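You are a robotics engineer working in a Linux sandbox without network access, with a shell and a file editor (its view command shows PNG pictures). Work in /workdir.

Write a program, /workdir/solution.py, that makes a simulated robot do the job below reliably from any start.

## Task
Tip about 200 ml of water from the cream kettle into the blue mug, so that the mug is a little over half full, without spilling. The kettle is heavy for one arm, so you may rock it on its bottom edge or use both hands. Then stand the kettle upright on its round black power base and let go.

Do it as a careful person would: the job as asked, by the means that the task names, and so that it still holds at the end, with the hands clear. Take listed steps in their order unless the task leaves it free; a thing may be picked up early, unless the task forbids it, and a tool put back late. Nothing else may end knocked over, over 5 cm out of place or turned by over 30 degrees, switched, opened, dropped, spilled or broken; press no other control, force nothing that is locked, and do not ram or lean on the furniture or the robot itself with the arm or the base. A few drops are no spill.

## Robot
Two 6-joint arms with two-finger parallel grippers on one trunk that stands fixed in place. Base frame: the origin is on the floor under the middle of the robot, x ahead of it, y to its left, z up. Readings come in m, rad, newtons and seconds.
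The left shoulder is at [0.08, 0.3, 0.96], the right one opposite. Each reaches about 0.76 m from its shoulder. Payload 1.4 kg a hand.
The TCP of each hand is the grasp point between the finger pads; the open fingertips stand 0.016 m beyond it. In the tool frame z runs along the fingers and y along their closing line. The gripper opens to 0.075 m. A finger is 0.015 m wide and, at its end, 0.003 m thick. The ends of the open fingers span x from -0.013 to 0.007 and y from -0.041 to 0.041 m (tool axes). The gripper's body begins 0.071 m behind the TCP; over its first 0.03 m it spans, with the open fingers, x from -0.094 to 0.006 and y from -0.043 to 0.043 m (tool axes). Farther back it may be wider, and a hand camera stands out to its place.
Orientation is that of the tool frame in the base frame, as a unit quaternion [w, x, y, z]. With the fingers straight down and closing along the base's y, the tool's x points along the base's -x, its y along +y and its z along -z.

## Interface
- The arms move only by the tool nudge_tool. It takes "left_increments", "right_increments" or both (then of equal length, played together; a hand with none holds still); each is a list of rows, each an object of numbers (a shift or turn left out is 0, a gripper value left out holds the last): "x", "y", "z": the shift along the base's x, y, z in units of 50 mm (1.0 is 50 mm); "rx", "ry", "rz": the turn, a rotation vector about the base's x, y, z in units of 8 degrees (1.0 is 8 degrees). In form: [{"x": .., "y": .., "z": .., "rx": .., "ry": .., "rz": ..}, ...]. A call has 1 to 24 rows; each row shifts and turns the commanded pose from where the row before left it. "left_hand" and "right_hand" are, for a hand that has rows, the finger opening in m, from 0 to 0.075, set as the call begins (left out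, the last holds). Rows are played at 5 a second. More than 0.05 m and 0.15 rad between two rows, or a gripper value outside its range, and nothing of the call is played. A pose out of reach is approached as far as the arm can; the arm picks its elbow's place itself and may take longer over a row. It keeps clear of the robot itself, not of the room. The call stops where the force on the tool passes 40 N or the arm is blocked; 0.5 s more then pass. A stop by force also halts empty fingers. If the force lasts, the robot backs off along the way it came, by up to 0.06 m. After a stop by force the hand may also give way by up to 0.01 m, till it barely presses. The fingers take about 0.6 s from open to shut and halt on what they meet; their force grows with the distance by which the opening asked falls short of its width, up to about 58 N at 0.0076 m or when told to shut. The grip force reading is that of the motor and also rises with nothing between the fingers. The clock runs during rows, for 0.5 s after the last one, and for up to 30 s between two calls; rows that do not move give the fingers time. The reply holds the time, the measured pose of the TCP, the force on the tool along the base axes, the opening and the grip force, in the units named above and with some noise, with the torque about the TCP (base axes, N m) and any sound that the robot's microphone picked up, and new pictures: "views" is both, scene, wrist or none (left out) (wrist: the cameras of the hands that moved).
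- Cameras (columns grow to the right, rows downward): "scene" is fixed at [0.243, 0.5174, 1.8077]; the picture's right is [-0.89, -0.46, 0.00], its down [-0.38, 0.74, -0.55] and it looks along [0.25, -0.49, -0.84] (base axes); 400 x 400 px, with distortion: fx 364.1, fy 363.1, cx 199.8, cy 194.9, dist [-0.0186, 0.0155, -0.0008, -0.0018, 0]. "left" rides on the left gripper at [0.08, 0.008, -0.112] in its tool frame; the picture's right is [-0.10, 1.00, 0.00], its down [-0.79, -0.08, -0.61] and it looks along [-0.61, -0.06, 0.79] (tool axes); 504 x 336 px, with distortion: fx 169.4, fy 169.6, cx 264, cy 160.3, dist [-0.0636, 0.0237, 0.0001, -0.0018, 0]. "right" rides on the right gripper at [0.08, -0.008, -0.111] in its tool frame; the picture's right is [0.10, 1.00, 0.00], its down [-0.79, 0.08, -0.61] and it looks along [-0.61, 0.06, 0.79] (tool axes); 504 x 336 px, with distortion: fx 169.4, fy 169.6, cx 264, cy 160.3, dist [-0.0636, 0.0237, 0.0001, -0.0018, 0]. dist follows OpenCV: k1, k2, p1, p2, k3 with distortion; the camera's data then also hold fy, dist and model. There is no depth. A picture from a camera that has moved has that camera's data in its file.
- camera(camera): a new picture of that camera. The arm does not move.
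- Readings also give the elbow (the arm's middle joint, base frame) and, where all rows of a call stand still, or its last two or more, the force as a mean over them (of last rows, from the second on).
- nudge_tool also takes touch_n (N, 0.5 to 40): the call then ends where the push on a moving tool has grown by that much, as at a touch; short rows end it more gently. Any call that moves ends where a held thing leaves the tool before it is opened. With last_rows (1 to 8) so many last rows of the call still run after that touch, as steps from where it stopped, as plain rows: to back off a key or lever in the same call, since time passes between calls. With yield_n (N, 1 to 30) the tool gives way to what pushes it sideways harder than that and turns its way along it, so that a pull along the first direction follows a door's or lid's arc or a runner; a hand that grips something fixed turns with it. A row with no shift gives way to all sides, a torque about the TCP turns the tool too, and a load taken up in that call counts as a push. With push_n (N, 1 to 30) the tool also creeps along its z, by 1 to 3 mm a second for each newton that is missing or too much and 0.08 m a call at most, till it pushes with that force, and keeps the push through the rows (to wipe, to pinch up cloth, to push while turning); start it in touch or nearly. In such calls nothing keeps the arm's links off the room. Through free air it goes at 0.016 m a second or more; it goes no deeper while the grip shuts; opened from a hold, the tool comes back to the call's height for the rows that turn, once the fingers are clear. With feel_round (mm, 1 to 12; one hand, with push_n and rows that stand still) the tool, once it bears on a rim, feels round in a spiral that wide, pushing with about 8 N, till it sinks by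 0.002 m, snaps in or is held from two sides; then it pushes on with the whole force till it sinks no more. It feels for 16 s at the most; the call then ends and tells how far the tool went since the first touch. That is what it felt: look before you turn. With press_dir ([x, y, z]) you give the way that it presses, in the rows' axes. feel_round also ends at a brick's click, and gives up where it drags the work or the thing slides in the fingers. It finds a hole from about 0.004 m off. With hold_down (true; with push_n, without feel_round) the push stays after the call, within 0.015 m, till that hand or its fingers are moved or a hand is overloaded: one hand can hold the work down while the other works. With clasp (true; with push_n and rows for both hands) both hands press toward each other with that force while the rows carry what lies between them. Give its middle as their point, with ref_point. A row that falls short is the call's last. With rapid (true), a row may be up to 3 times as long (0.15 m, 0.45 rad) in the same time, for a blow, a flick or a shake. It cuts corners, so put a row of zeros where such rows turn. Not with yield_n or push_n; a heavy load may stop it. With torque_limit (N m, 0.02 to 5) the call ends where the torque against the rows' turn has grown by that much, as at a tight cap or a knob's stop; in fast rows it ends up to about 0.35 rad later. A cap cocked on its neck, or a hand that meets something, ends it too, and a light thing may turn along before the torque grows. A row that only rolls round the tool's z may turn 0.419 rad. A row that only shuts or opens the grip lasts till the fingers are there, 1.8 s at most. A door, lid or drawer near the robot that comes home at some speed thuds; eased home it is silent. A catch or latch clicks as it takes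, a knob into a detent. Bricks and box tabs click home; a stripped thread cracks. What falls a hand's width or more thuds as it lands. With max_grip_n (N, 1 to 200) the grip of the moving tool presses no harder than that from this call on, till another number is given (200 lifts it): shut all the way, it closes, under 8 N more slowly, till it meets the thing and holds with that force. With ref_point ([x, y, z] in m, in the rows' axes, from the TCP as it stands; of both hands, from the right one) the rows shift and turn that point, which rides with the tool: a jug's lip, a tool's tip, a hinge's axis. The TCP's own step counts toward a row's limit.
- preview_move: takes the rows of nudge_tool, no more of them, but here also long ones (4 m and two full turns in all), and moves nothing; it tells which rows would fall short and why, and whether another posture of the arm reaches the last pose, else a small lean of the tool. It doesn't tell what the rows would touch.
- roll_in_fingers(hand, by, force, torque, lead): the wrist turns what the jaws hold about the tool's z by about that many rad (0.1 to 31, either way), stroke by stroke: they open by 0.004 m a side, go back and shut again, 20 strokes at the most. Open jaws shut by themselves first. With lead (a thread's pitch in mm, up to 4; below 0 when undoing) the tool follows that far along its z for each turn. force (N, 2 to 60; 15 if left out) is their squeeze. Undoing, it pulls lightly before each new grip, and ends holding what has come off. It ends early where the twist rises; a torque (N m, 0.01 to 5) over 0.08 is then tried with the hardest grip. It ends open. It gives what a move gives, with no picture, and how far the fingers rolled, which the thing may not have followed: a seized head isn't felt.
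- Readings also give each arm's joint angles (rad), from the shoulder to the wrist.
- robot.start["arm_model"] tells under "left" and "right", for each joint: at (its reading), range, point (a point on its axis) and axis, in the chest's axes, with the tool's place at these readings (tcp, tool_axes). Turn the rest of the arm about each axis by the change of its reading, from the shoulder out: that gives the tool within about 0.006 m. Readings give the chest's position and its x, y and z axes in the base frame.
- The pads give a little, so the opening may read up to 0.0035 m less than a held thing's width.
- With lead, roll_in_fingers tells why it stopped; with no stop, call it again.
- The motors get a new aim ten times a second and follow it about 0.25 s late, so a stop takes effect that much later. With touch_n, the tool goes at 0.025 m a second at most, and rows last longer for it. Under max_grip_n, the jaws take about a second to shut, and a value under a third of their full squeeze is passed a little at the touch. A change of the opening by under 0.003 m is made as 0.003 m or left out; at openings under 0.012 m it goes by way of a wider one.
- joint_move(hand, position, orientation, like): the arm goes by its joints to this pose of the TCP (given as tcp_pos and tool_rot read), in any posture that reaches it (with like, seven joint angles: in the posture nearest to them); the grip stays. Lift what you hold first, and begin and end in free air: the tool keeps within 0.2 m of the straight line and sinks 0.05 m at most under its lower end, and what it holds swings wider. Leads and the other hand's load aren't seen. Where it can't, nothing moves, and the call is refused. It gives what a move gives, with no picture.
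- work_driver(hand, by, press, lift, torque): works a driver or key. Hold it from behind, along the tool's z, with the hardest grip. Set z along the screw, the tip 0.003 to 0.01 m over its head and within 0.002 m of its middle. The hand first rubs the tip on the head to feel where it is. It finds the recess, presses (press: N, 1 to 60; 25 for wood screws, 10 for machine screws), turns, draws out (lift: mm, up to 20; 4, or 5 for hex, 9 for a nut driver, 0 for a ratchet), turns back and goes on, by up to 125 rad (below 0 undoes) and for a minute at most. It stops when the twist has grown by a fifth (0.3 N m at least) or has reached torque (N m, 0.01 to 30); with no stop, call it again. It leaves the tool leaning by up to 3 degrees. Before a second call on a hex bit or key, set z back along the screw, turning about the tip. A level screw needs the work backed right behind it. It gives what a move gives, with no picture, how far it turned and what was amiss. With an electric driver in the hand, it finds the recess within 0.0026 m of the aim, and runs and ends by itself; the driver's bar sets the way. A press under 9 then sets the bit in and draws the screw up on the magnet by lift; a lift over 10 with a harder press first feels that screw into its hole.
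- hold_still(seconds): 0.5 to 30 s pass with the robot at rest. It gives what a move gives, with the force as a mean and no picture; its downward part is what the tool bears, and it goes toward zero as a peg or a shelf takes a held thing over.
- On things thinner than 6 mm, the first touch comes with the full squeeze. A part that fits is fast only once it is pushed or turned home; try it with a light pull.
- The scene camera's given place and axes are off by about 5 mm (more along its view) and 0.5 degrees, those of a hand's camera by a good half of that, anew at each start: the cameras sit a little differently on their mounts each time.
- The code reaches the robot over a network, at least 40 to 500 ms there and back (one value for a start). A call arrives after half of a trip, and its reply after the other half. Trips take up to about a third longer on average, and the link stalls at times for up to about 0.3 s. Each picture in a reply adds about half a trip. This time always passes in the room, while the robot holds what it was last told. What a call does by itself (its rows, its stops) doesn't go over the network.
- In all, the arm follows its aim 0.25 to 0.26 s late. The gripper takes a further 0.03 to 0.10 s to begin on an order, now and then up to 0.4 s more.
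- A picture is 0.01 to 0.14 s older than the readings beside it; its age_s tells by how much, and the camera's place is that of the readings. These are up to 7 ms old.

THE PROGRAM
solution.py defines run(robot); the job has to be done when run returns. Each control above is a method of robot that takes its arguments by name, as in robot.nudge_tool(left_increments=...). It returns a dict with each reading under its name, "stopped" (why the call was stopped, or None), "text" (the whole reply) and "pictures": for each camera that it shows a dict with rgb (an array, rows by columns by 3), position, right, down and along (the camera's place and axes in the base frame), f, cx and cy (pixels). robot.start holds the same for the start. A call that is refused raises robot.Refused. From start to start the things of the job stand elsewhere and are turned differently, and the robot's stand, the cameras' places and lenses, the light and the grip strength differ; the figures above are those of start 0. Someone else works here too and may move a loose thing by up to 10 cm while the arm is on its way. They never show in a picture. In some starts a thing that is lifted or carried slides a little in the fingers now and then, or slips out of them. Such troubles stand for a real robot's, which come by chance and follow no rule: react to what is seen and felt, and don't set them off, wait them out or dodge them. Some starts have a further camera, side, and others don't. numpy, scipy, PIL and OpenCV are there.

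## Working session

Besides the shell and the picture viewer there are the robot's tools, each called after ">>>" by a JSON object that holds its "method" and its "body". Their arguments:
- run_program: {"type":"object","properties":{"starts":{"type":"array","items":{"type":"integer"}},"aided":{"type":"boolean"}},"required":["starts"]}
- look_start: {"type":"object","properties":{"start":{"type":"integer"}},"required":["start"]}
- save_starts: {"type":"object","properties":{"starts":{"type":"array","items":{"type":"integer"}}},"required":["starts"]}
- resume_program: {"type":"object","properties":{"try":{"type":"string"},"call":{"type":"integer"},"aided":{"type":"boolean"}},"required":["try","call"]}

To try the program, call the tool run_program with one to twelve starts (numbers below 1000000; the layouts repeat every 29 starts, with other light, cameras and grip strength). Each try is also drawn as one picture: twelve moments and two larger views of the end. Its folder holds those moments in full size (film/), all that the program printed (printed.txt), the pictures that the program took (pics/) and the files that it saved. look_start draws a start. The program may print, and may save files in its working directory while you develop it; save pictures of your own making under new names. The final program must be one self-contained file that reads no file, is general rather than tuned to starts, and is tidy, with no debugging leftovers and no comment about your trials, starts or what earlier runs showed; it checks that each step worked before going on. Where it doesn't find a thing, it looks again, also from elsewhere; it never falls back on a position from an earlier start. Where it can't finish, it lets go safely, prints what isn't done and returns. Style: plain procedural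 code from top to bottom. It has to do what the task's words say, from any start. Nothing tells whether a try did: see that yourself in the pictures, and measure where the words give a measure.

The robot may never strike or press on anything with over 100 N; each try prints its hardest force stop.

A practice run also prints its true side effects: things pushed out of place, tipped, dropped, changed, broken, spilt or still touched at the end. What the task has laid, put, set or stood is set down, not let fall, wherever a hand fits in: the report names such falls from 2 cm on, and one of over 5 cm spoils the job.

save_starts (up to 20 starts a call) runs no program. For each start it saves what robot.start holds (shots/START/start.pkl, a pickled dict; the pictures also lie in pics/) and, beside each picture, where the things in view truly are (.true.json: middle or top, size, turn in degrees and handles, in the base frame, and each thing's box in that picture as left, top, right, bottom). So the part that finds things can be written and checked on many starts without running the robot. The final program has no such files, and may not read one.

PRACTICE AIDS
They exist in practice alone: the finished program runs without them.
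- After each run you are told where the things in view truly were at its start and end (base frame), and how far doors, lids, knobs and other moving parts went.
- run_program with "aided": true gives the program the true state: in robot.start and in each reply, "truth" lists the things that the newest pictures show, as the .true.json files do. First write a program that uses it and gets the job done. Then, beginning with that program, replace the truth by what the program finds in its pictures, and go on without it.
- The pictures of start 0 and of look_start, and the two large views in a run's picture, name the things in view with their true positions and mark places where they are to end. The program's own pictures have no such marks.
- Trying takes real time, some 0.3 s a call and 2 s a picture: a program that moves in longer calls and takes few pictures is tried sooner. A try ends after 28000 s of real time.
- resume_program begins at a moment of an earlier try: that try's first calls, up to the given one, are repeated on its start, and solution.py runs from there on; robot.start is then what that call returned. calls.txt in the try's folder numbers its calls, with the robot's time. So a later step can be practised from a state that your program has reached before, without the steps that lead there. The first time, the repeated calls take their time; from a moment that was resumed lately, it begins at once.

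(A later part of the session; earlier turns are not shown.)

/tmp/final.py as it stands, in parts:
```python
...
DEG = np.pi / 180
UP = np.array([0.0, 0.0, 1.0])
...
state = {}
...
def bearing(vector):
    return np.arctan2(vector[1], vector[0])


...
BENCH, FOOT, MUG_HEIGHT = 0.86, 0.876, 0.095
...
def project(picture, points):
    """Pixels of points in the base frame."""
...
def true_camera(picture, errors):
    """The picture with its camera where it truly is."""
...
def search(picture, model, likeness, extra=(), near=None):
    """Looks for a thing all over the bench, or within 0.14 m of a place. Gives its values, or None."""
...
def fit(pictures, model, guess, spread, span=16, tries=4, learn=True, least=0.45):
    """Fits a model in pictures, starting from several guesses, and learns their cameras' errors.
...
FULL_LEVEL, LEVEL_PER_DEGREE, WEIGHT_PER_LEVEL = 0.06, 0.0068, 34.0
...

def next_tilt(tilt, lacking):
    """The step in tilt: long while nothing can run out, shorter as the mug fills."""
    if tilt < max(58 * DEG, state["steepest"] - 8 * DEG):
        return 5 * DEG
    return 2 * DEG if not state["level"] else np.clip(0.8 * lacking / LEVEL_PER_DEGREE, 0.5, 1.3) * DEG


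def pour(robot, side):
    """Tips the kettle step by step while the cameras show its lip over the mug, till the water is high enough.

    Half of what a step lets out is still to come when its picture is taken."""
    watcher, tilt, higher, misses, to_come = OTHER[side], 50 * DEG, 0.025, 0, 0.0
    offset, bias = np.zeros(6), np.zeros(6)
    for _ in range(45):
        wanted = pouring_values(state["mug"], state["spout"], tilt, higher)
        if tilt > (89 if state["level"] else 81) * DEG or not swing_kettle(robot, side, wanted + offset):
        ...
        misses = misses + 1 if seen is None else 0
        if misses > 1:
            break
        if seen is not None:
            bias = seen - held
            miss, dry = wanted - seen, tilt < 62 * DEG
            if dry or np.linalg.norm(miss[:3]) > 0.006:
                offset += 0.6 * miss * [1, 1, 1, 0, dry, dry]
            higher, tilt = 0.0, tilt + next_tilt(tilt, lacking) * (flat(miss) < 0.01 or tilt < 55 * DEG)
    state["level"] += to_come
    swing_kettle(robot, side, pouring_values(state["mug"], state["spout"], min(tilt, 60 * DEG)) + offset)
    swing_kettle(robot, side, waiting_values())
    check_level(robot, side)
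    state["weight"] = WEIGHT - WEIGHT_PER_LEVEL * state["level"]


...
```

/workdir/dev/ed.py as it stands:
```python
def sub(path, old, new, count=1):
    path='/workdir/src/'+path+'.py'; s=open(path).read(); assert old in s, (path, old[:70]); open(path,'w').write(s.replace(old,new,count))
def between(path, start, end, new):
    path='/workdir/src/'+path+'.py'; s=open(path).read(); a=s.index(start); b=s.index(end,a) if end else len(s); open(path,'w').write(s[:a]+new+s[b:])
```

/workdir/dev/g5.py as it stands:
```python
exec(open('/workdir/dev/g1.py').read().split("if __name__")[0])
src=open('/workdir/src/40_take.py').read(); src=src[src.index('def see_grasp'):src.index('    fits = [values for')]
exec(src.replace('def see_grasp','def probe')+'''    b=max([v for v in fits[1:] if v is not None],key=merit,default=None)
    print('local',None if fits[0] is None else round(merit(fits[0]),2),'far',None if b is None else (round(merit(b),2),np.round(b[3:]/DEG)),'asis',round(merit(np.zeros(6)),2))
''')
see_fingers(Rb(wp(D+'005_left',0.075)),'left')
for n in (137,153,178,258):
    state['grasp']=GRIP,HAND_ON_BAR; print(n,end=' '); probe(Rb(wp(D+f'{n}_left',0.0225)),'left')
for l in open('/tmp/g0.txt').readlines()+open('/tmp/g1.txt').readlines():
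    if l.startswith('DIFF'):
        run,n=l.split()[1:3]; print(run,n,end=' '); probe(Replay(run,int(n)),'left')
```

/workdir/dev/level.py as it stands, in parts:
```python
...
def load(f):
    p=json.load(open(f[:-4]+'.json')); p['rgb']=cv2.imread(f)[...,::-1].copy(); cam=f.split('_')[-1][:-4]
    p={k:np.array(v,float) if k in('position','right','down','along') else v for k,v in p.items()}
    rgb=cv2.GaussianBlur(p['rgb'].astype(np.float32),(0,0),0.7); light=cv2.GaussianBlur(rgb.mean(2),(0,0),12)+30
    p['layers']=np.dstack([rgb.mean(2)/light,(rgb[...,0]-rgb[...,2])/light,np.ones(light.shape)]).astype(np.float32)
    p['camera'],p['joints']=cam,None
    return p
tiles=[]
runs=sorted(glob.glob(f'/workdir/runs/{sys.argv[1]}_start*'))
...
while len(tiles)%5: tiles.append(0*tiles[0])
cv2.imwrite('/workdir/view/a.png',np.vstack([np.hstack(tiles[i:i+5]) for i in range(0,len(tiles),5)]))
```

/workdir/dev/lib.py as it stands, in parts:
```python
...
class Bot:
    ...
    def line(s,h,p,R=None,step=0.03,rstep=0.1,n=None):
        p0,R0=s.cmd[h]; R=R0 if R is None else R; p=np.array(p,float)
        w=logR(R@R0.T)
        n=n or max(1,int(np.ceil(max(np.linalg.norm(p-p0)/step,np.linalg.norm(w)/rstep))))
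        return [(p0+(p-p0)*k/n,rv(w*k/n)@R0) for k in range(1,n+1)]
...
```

```bash
cd /workdir; ls -ld --time-style=full-iso runs/07[56]* dev/g6.py dev/g5.py runs/076_start219/log.txt runs/076_start219/solution.py | cut -c30-120; pgrep -af python | cut -c1-120; grep -v "^  fit" runs/076_start219/log.txt | cut -c1-190
```

```text
44 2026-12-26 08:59:52.825294090 +0000 dev/g5.py
97 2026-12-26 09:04:04.145282803 +0000 dev/g6.py
96 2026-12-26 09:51:49.965154102 +0000 runs/076_start219
77 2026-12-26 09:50:47.449156910 +0000 runs/076_start219/log.txt
77 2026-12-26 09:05:19.318382623 +0000 runs/076_start219/solution.py
resumed #128 t338 e[5 -1 3] r[-2 -5 1] w22.6 lag94 F[-1 -0 -18] K[0.371 -0.119] y140 t43 B[0.772 0.090] y-45
    true [-43.7 43.0 4.4] true-held [-63 -72 -53][-28.7 9.2 5.9] toe [-46 3 -34] toe on base [-162 -419 124]
  grasp True [ 1.  3. 16.] [-23.4  -7.1  20. ] 0.0226
seen #130 t338 e[5 -1 3] r[-2 -5 1] w22.6 lag94 F[-1 -0 -18] K[0.371 -0.120] y140 t43 B[0.772 0.090] y-45
    true [-44.1 43.2 4.1] true-held [-2 0 -8][-0.0 0.3 -0.5] toe [-4 0 -7] toe on base [-159 -421 124]
  grasp True [ 1.  5. 13.] [-26.7  -8.3  19.8] 0.0228
pour #144 t50.0 seen49.6 lip[-11 -0 237] lev-1.0:0.00 s0.00 g50 w22.6 true[-15 -6 232]
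pour #149 t55.0 seen53.6 lip[-13 -4 204] lev-1.0:0.00 s0.01 g10 w22.6 true[-11 -3 204]
pour #154 t60.0 seen59.6 lip[-12 1 187] lev-1.0:0.03 s0.01 g10 w22.6 true[-10 3 191]
pour #158 t62.0 seen61.3 lip[-12 -0 182] lev-1.0:0.03 s0.01 g8 w22.6 true[-8 6 182]
pour #162 t64.0 seen62.9 lip[-11 6 173] lev-1.0:0.05 s0.01 g8 w22.6 true[-10 8 173]
pour #166 t66.0 seen64.5 lip[-12 1 168] lev-1.0:0.04 s0.01 g8 w22.6 true[-10 4 167]
pour #170 t68.0 seen66.7 lip[-12 5 160] lev-1.0:0.03 s0.01 g8 w22.6 true[-9 5 162]
pour #174 t70.0 seen68.2 lip[-13 2 155] lev-1.0:0.05 s0.03 g8 w22.6 true[-9 2 156]
pour #178 t72.0 seen69.5 lip[-10 4 148] lev-1.0:0.03 s0.02 g8 w22.8 true[-4 7 152]
pour #182 t72.0 seen67.2 lip[-5 3 150] lev-1.0:0.03 s0.01 g8 w22.6 true[-4 4 149]
pour #186 t74.0 seen70.0 lip[-18 -0 143] lev-1.0:0.07 s0.16 g8 w22.6 true[-16 3 144]
pour #190 t75.3 seen71.5 lip[-15 3 135] lev13.0:0.13 s0.02 g8 w22.8 true[-13 3 136]
pour #194 t76.6 seen72.5 lip[-16 3 134] lev17.0:0.11 s0.27 g8 w22.8 true[-14 3 135]
pour #198 t77.9 seen73.7 lip[-15 4 130] lev15.5:0.11 s0.07 g8 w22.8 true[-13 4 130]
pour #202 t79.2 seen74.3 lip[-13 5 128] lev21.0:0.18 s0.19 g8 w22.8 true[-12 3 128]
pour #206 t80.5 seen74.9 lip[-11 4 129] lev27.5:0.15 s0.20 g8 w22.8 true[-10 3 130]
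pour #210 t81.8 seen76.4 lip[-14 2 128] lev36.5:0.15 s0.38 g8 w22.8 true[-12 1 129]
pour #214 t83.1 seen77.0 lip[-12 -1 130] lev46.5:0.13 s0.25 g8 w22.8 true[-10 0 130]
pour #218 t84.2 seen78.3 lip[-12 -0 132] lev54.5:0.11 s0.22 g8 w22.8 true[-11 0 132]
pour #230 t0.0 seen39.7 lip[-9 0 321] lev56.0:0.22 s0.22 g8 w22.6 true[-12 -7 319]
  grasp True [ 2.  2. 18.] [-23.8  -5.8  20. ] 0.0226
  grasp True [ 1.  1. 24.] [-37.  -11.5  25.5] 0.0226
  grasp True [ 2.  2. 22.] [-40.9 -11.4  24.8] 0.0228
  grasp False [ 2.  2. 22.] [-40.9 -11.4  24.8] 0.0226
landed #256 t533 e[2 3 4] r[0 -1 1] w22.6 lag38 F[-2 -0 -0] K[0.728 0.082] y-162 t28 B[0.773 0.090] y-45
    true [14.6 27.2 6.2] true-held [-2 -13 -17][-4.8 5.8 6.2] toe [-26 6 -8] toe on base [-22 16 -3]
down (array([ 0.007, -0.001]), np.float64(0.010646707682827371)) #260 t550 e[13 -3 -7] r[2 5 1] w22.6 lag27 F[-3 3 5] K[0.783 0.087] y-137 t0 B[0.778 0.088] y-43
    true [43.2 -0.2 -0.0] true-held [-5 5 15][1.4 -2.6 -4.2] toe [11 -0 14] toe on base [83 -3 0]
  grasp False [ 2.  2. 22.] [-40.9 -11.4  24.8] 0.0226
down (array([0.002, 0.001]), np.float64(0.00961677217286609)) #266 t570 e[19 -3 -7] r[2 5 1] w22.6 lag36 F[-2 3 7] K[0.779 0.089] y-137 t0 B[0.777 0.088] y-43
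    true [43.5 -0.2 0.1] true-held [-5 5 16][1.2 -2.8 -5.2] toe [13 -1 15] toe on base [83 0 0]
```

View /workdir/runs/076_start219/film.png

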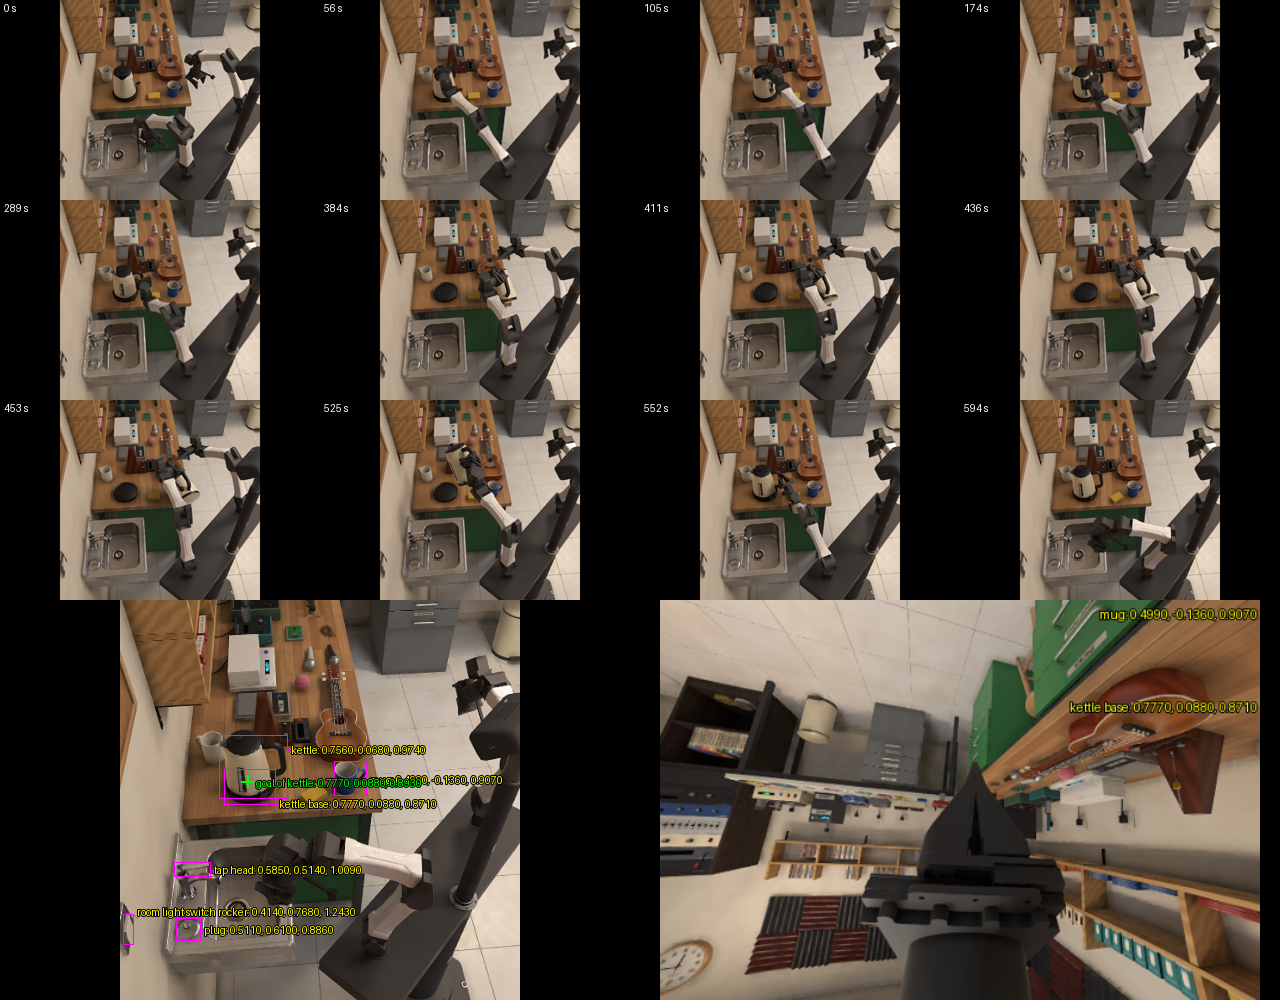

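```bash
cd /workdir && ls -l --time-style=+%H:%M:%S runs/076_start219/pics/*.png | awk '{print $6, $7}' | sed 's/runs.*pics.//' | awk 'NR%6==1' | tr '\n' ' '; echo; ls -l --time-style=+%H:%M:%S runs/076_start219/fit*.jpg | awk '{print $6, $7}' | sed 's/runs.*219.//' | sort | awk 'NR%14==1' | tr '\n' ' '; uptime; ls runs/076_start219/fit*.jpg | wc -l; head -3 runs/076_start219/calls.txt
```

```text
00:00:00 161_scene.png 00:00:00 175_right.png 00:00:00 185_scene.png 00:00:00 194_scene.png 00:00:00 202_scene.png 00:00:00 210_scene.png 00:00:00 218_scene.png 00:00:00 226_scene.png 00:00:00 234_scene.png 00:00:00 242_scene.png 00:00:00 250_scene.png 00:00:00 269_scene.png 00:00:00 291_scene.png 00:00:00 308_scene.png 
09:15:54 fit00_left.jpg 09:16:32 fit14_left.jpg 09:17:46 fit23_right.jpg 09:31:35 fit49_side.jpg 09:46:05 fit71_left.jpg 09:46:54 fit85_left.jpg 09:48:33 fit99_scene.jpg  09:52:36 up 17:09,  0 users,  load average: 0.00, 0.03, 0.07
96
1 1.1 s joint_move
2 3.9 s nudge_tool
3 7.2 s nudge_tool
```

```bash
cd /workdir && python dev/final.py && cat > dev/level2.py <<'EOF'
exec(open('/workdir/dev/level.py').read().split('tiles=[]')[0])
rows=[]
for run in sys.argv[1:]:
    run='/workdir/runs/'+run
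    fs=sorted(glob.glob(run+'/pics/*.png')); num=lambda f:int(os.path.basename(f).split('_')[0]); cam=lambda f:f.split('_')[-1][:-4]
    R=[f for f in fs if cam(f)=='right'][-10:-2]
    state.update(errors=np.zeros(48),doubt=np.diag(np.tile(np.r_[np.zeros(6),np.full(3,3*DEG),.012,.012,.012],4)**2))
    m=search(load([f for f in fs if cam(f)=='scene'][-1]),standing_mug,mug_likeness); m=fit([load(R[-1])],standing_mug,m,[.002,.002,.1],50,12); row=[]
    for f in R:
        p=load(f); rgb=p['rgb'].astype(np.float32); c=true_camera(p,state['errors']); foot=np.r_[m[:2],BENCH]; eye=c['position']-foot
        hs=np.arange(0.1,0.0099,-0.00025); ang=np.linspace(-70,70,150)*DEG+bearing(-eye)
        uv=project(c,foot+0.035*np.c_[np.cos(ang),np.sin(ang),0*ang][None]+hs[:,None,None]*UP).astype(np.float32); w=cv2.remap(rgb,uv[...,0],uv[...,1],cv2.INTER_CUBIC)
        lo,hi=np.percentile(w[40:260,30:120],[1,99]); w=np.clip((w-lo)/(hi-lo)*190+35,0,255).astype(np.uint8)[...,::-1].copy()
        w=cv2.copyMakeBorder(w,0,0,30,0,cv2.BORDER_CONSTANT)
        for h in range(20,100,10): y=(100-h)*4; cv2.line(w,(24,y),(36,y),(0,255,255),1); cv2.putText(w,str(h),(0,y+5),0,0.5,(0,255,255),1)
        cv2.putText(w,f'{run[-3:]} {num(f)}',(40,16),0,0.55,(0,255,255),2); row.append(w)
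    rows.append(np.hstack(row))
cv2.imwrite('/workdir/view/a.png',np.vstack(rows))
EOF
python dev/level2.py 073_start204 074_start214 073_start200
```

```text
unused top-level: []
mug_outline unused {'z'} unknown set()
see_fingers unused {'eye'} unknown set()
1441 lines; longest 140 ; over 140: 0
```

View /workdir/view/a.png

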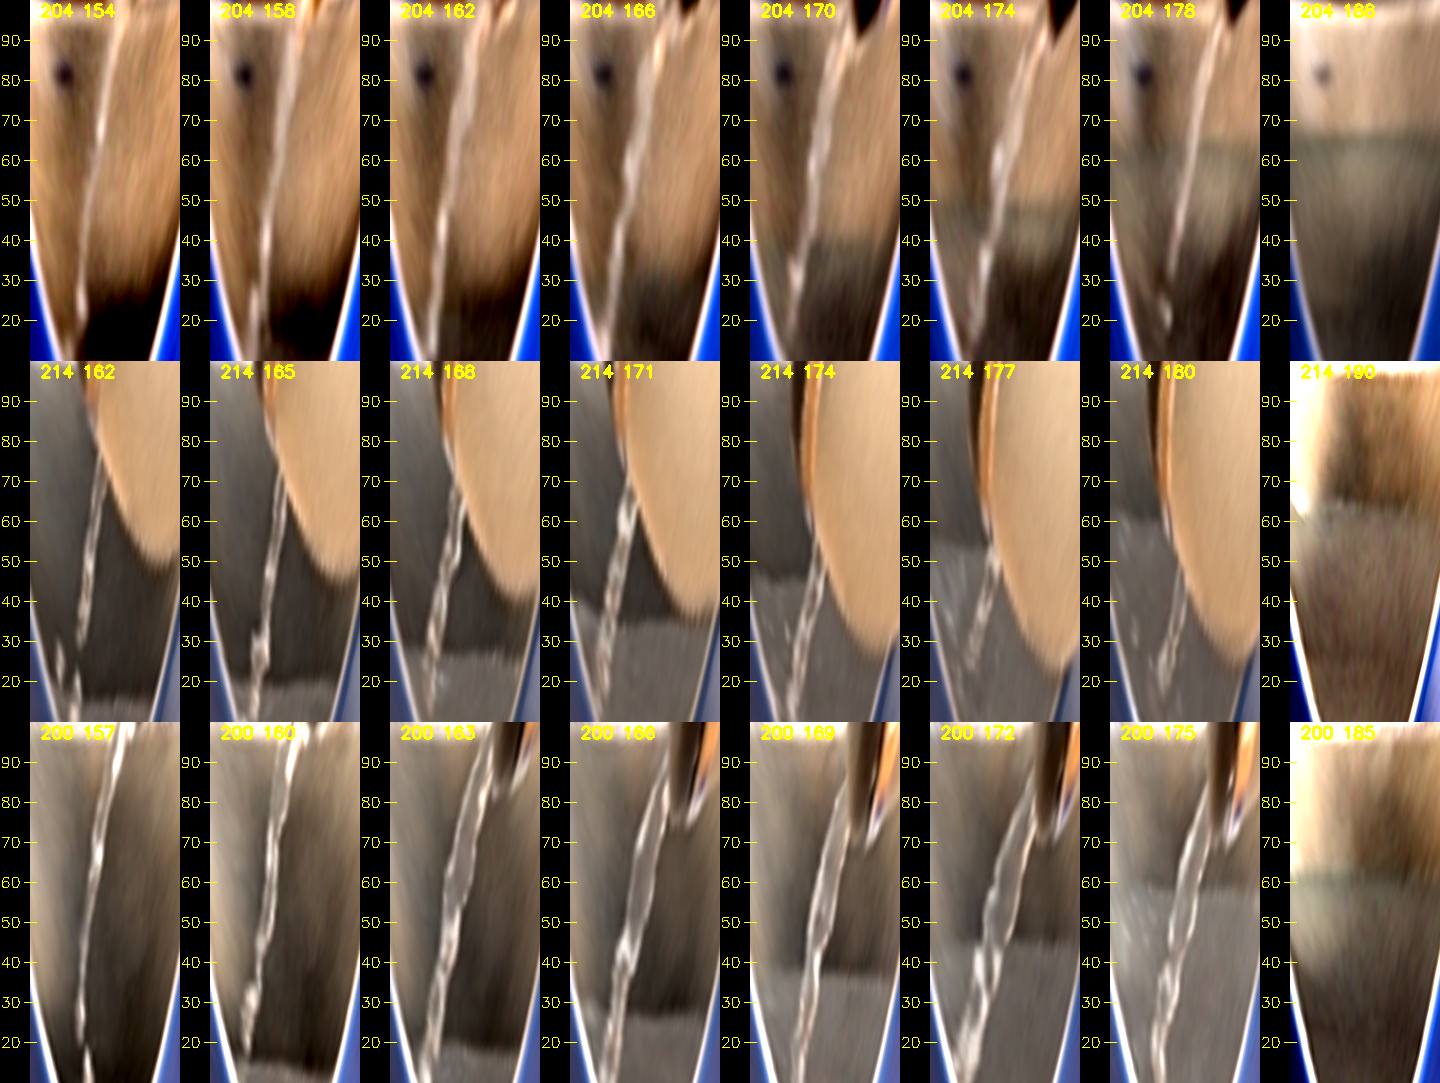

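```bash
cd /workdir && cat > /tmp/edit.py <<'EOF'
exec(open('dev/ed.py').read())
between('60_pour', 'def next_tilt(', 'def pour(', '''def next_tilt(tilt, lacking, to_come):
    """The step in tilt: long while nothing can run out, shorter as the mug fills, and none while enough may be on its way."""
    if tilt < max(58 * DEG, state["steepest"] - 8 * DEG):
        return 5 * DEG
    if not state["level"]:
        return 2 * DEG
    return 0.0 if lacking < 2.5 * to_come else np.clip(0.8 * lacking / LEVEL_PER_DEGREE, 0.5, 1.3) * DEG


''')
sub('60_pour', 'next_tilt(tilt, lacking) *', 'next_tilt(tilt, lacking, to_come) *')
EOF
python /tmp/edit.py; python dev/final.py; sed -n '/^def next_tilt/,/^def mug_filled/p' solution.py; cp -r src src_c15
```

```text
unused top-level: []
mug_outline unused {'z'} unknown set()
see_fingers unused {'eye'} unknown set()
1443 lines; longest 140 ; over 140: 0
def next_tilt(tilt, lacking, to_come):
    """The step in tilt: long while nothing can run out, shorter as the mug fills, and none while enough may be on its way."""
    if tilt < max(58 * DEG, state["steepest"] - 8 * DEG):
        return 5 * DEG
    if not state["level"]:
        return 2 * DEG
    return 0.0 if lacking < 2.5 * to_come else np.clip(0.8 * lacking / LEVEL_PER_DEGREE, 0.5, 1.3) * DEG


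def pour(robot, side):
    """Tips the kettle step by step while the cameras show its lip over the mug, till the water is high enough.

    Half of what a step lets out is still to come when its picture is taken."""
    watcher, tilt, higher, misses, to_come = OTHER[side], 50 * DEG, 0.025, 0, 0.0
    offset, bias = np.zeros(6), np.zeros(6)
    for _ in range(45):
        wanted = pouring_values(state["mug"], state["spout"], tilt, higher)
        if tilt > (89 if state["level"] else 81) * DEG or not swing_kettle(robot, side, wanted + offset):
            break
        rise = LEVEL_PER_DEGREE * max(tilt - state["steepest"], 0) / DEG if state["level"] else 0.0
        picture, state["steepest"] = look(robot, watcher), max(state["steepest"], tilt)
        change = wall_change(picture)
        if change is None:
            break
        note_level(change, to_come + rise / 2)
        to_come = rise / 2
        lacking = FULL_LEVEL - state["level"] - to_come
        if lacking < 0.003:
            break
        held = lip_values(*held_kettle(side))
        pictures = [picture] + [look(robot, camera) for camera in state["fixed"][::-1]]
        seen = fit(pictures, tipped_kettle, held + bias, np.repeat([0.01, 3 * DEG], 3), 12, 3, learn=False)
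        if seen is None:
            seen = fit(pictures[:1], tipped_kettle, held + bias, np.repeat([0.02, 7 * DEG], 3), 24, 12, learn=False)
        misses = misses + 1 if seen is None else 0
        if misses > 1:
            break
        if seen is not None:
            bias = seen - held
            miss, dry = wanted - seen, tilt < 62 * DEG
            if dry or np.linalg.norm(miss[:3]) > 0.006:
                offset += 0.6 * miss * [1, 1, 1, 0, dry, dry]
            higher, tilt = 0.0, tilt + next_tilt(tilt, lacking, to_come) * (flat(miss) < 0.01 or tilt < 55 * DEG)
    state["level"] += to_come
    swing_kettle(robot, side, pouring_values(state["mug"], state["spout"], min(tilt, 60 * DEG)) + offset)
    swing_kettle(robot, side, waiting_values())
    check_level(robot, side)
    state["weight"] = WEIGHT - WEIGHT_PER_LEVEL * state["level"]


def mug_filled():
```

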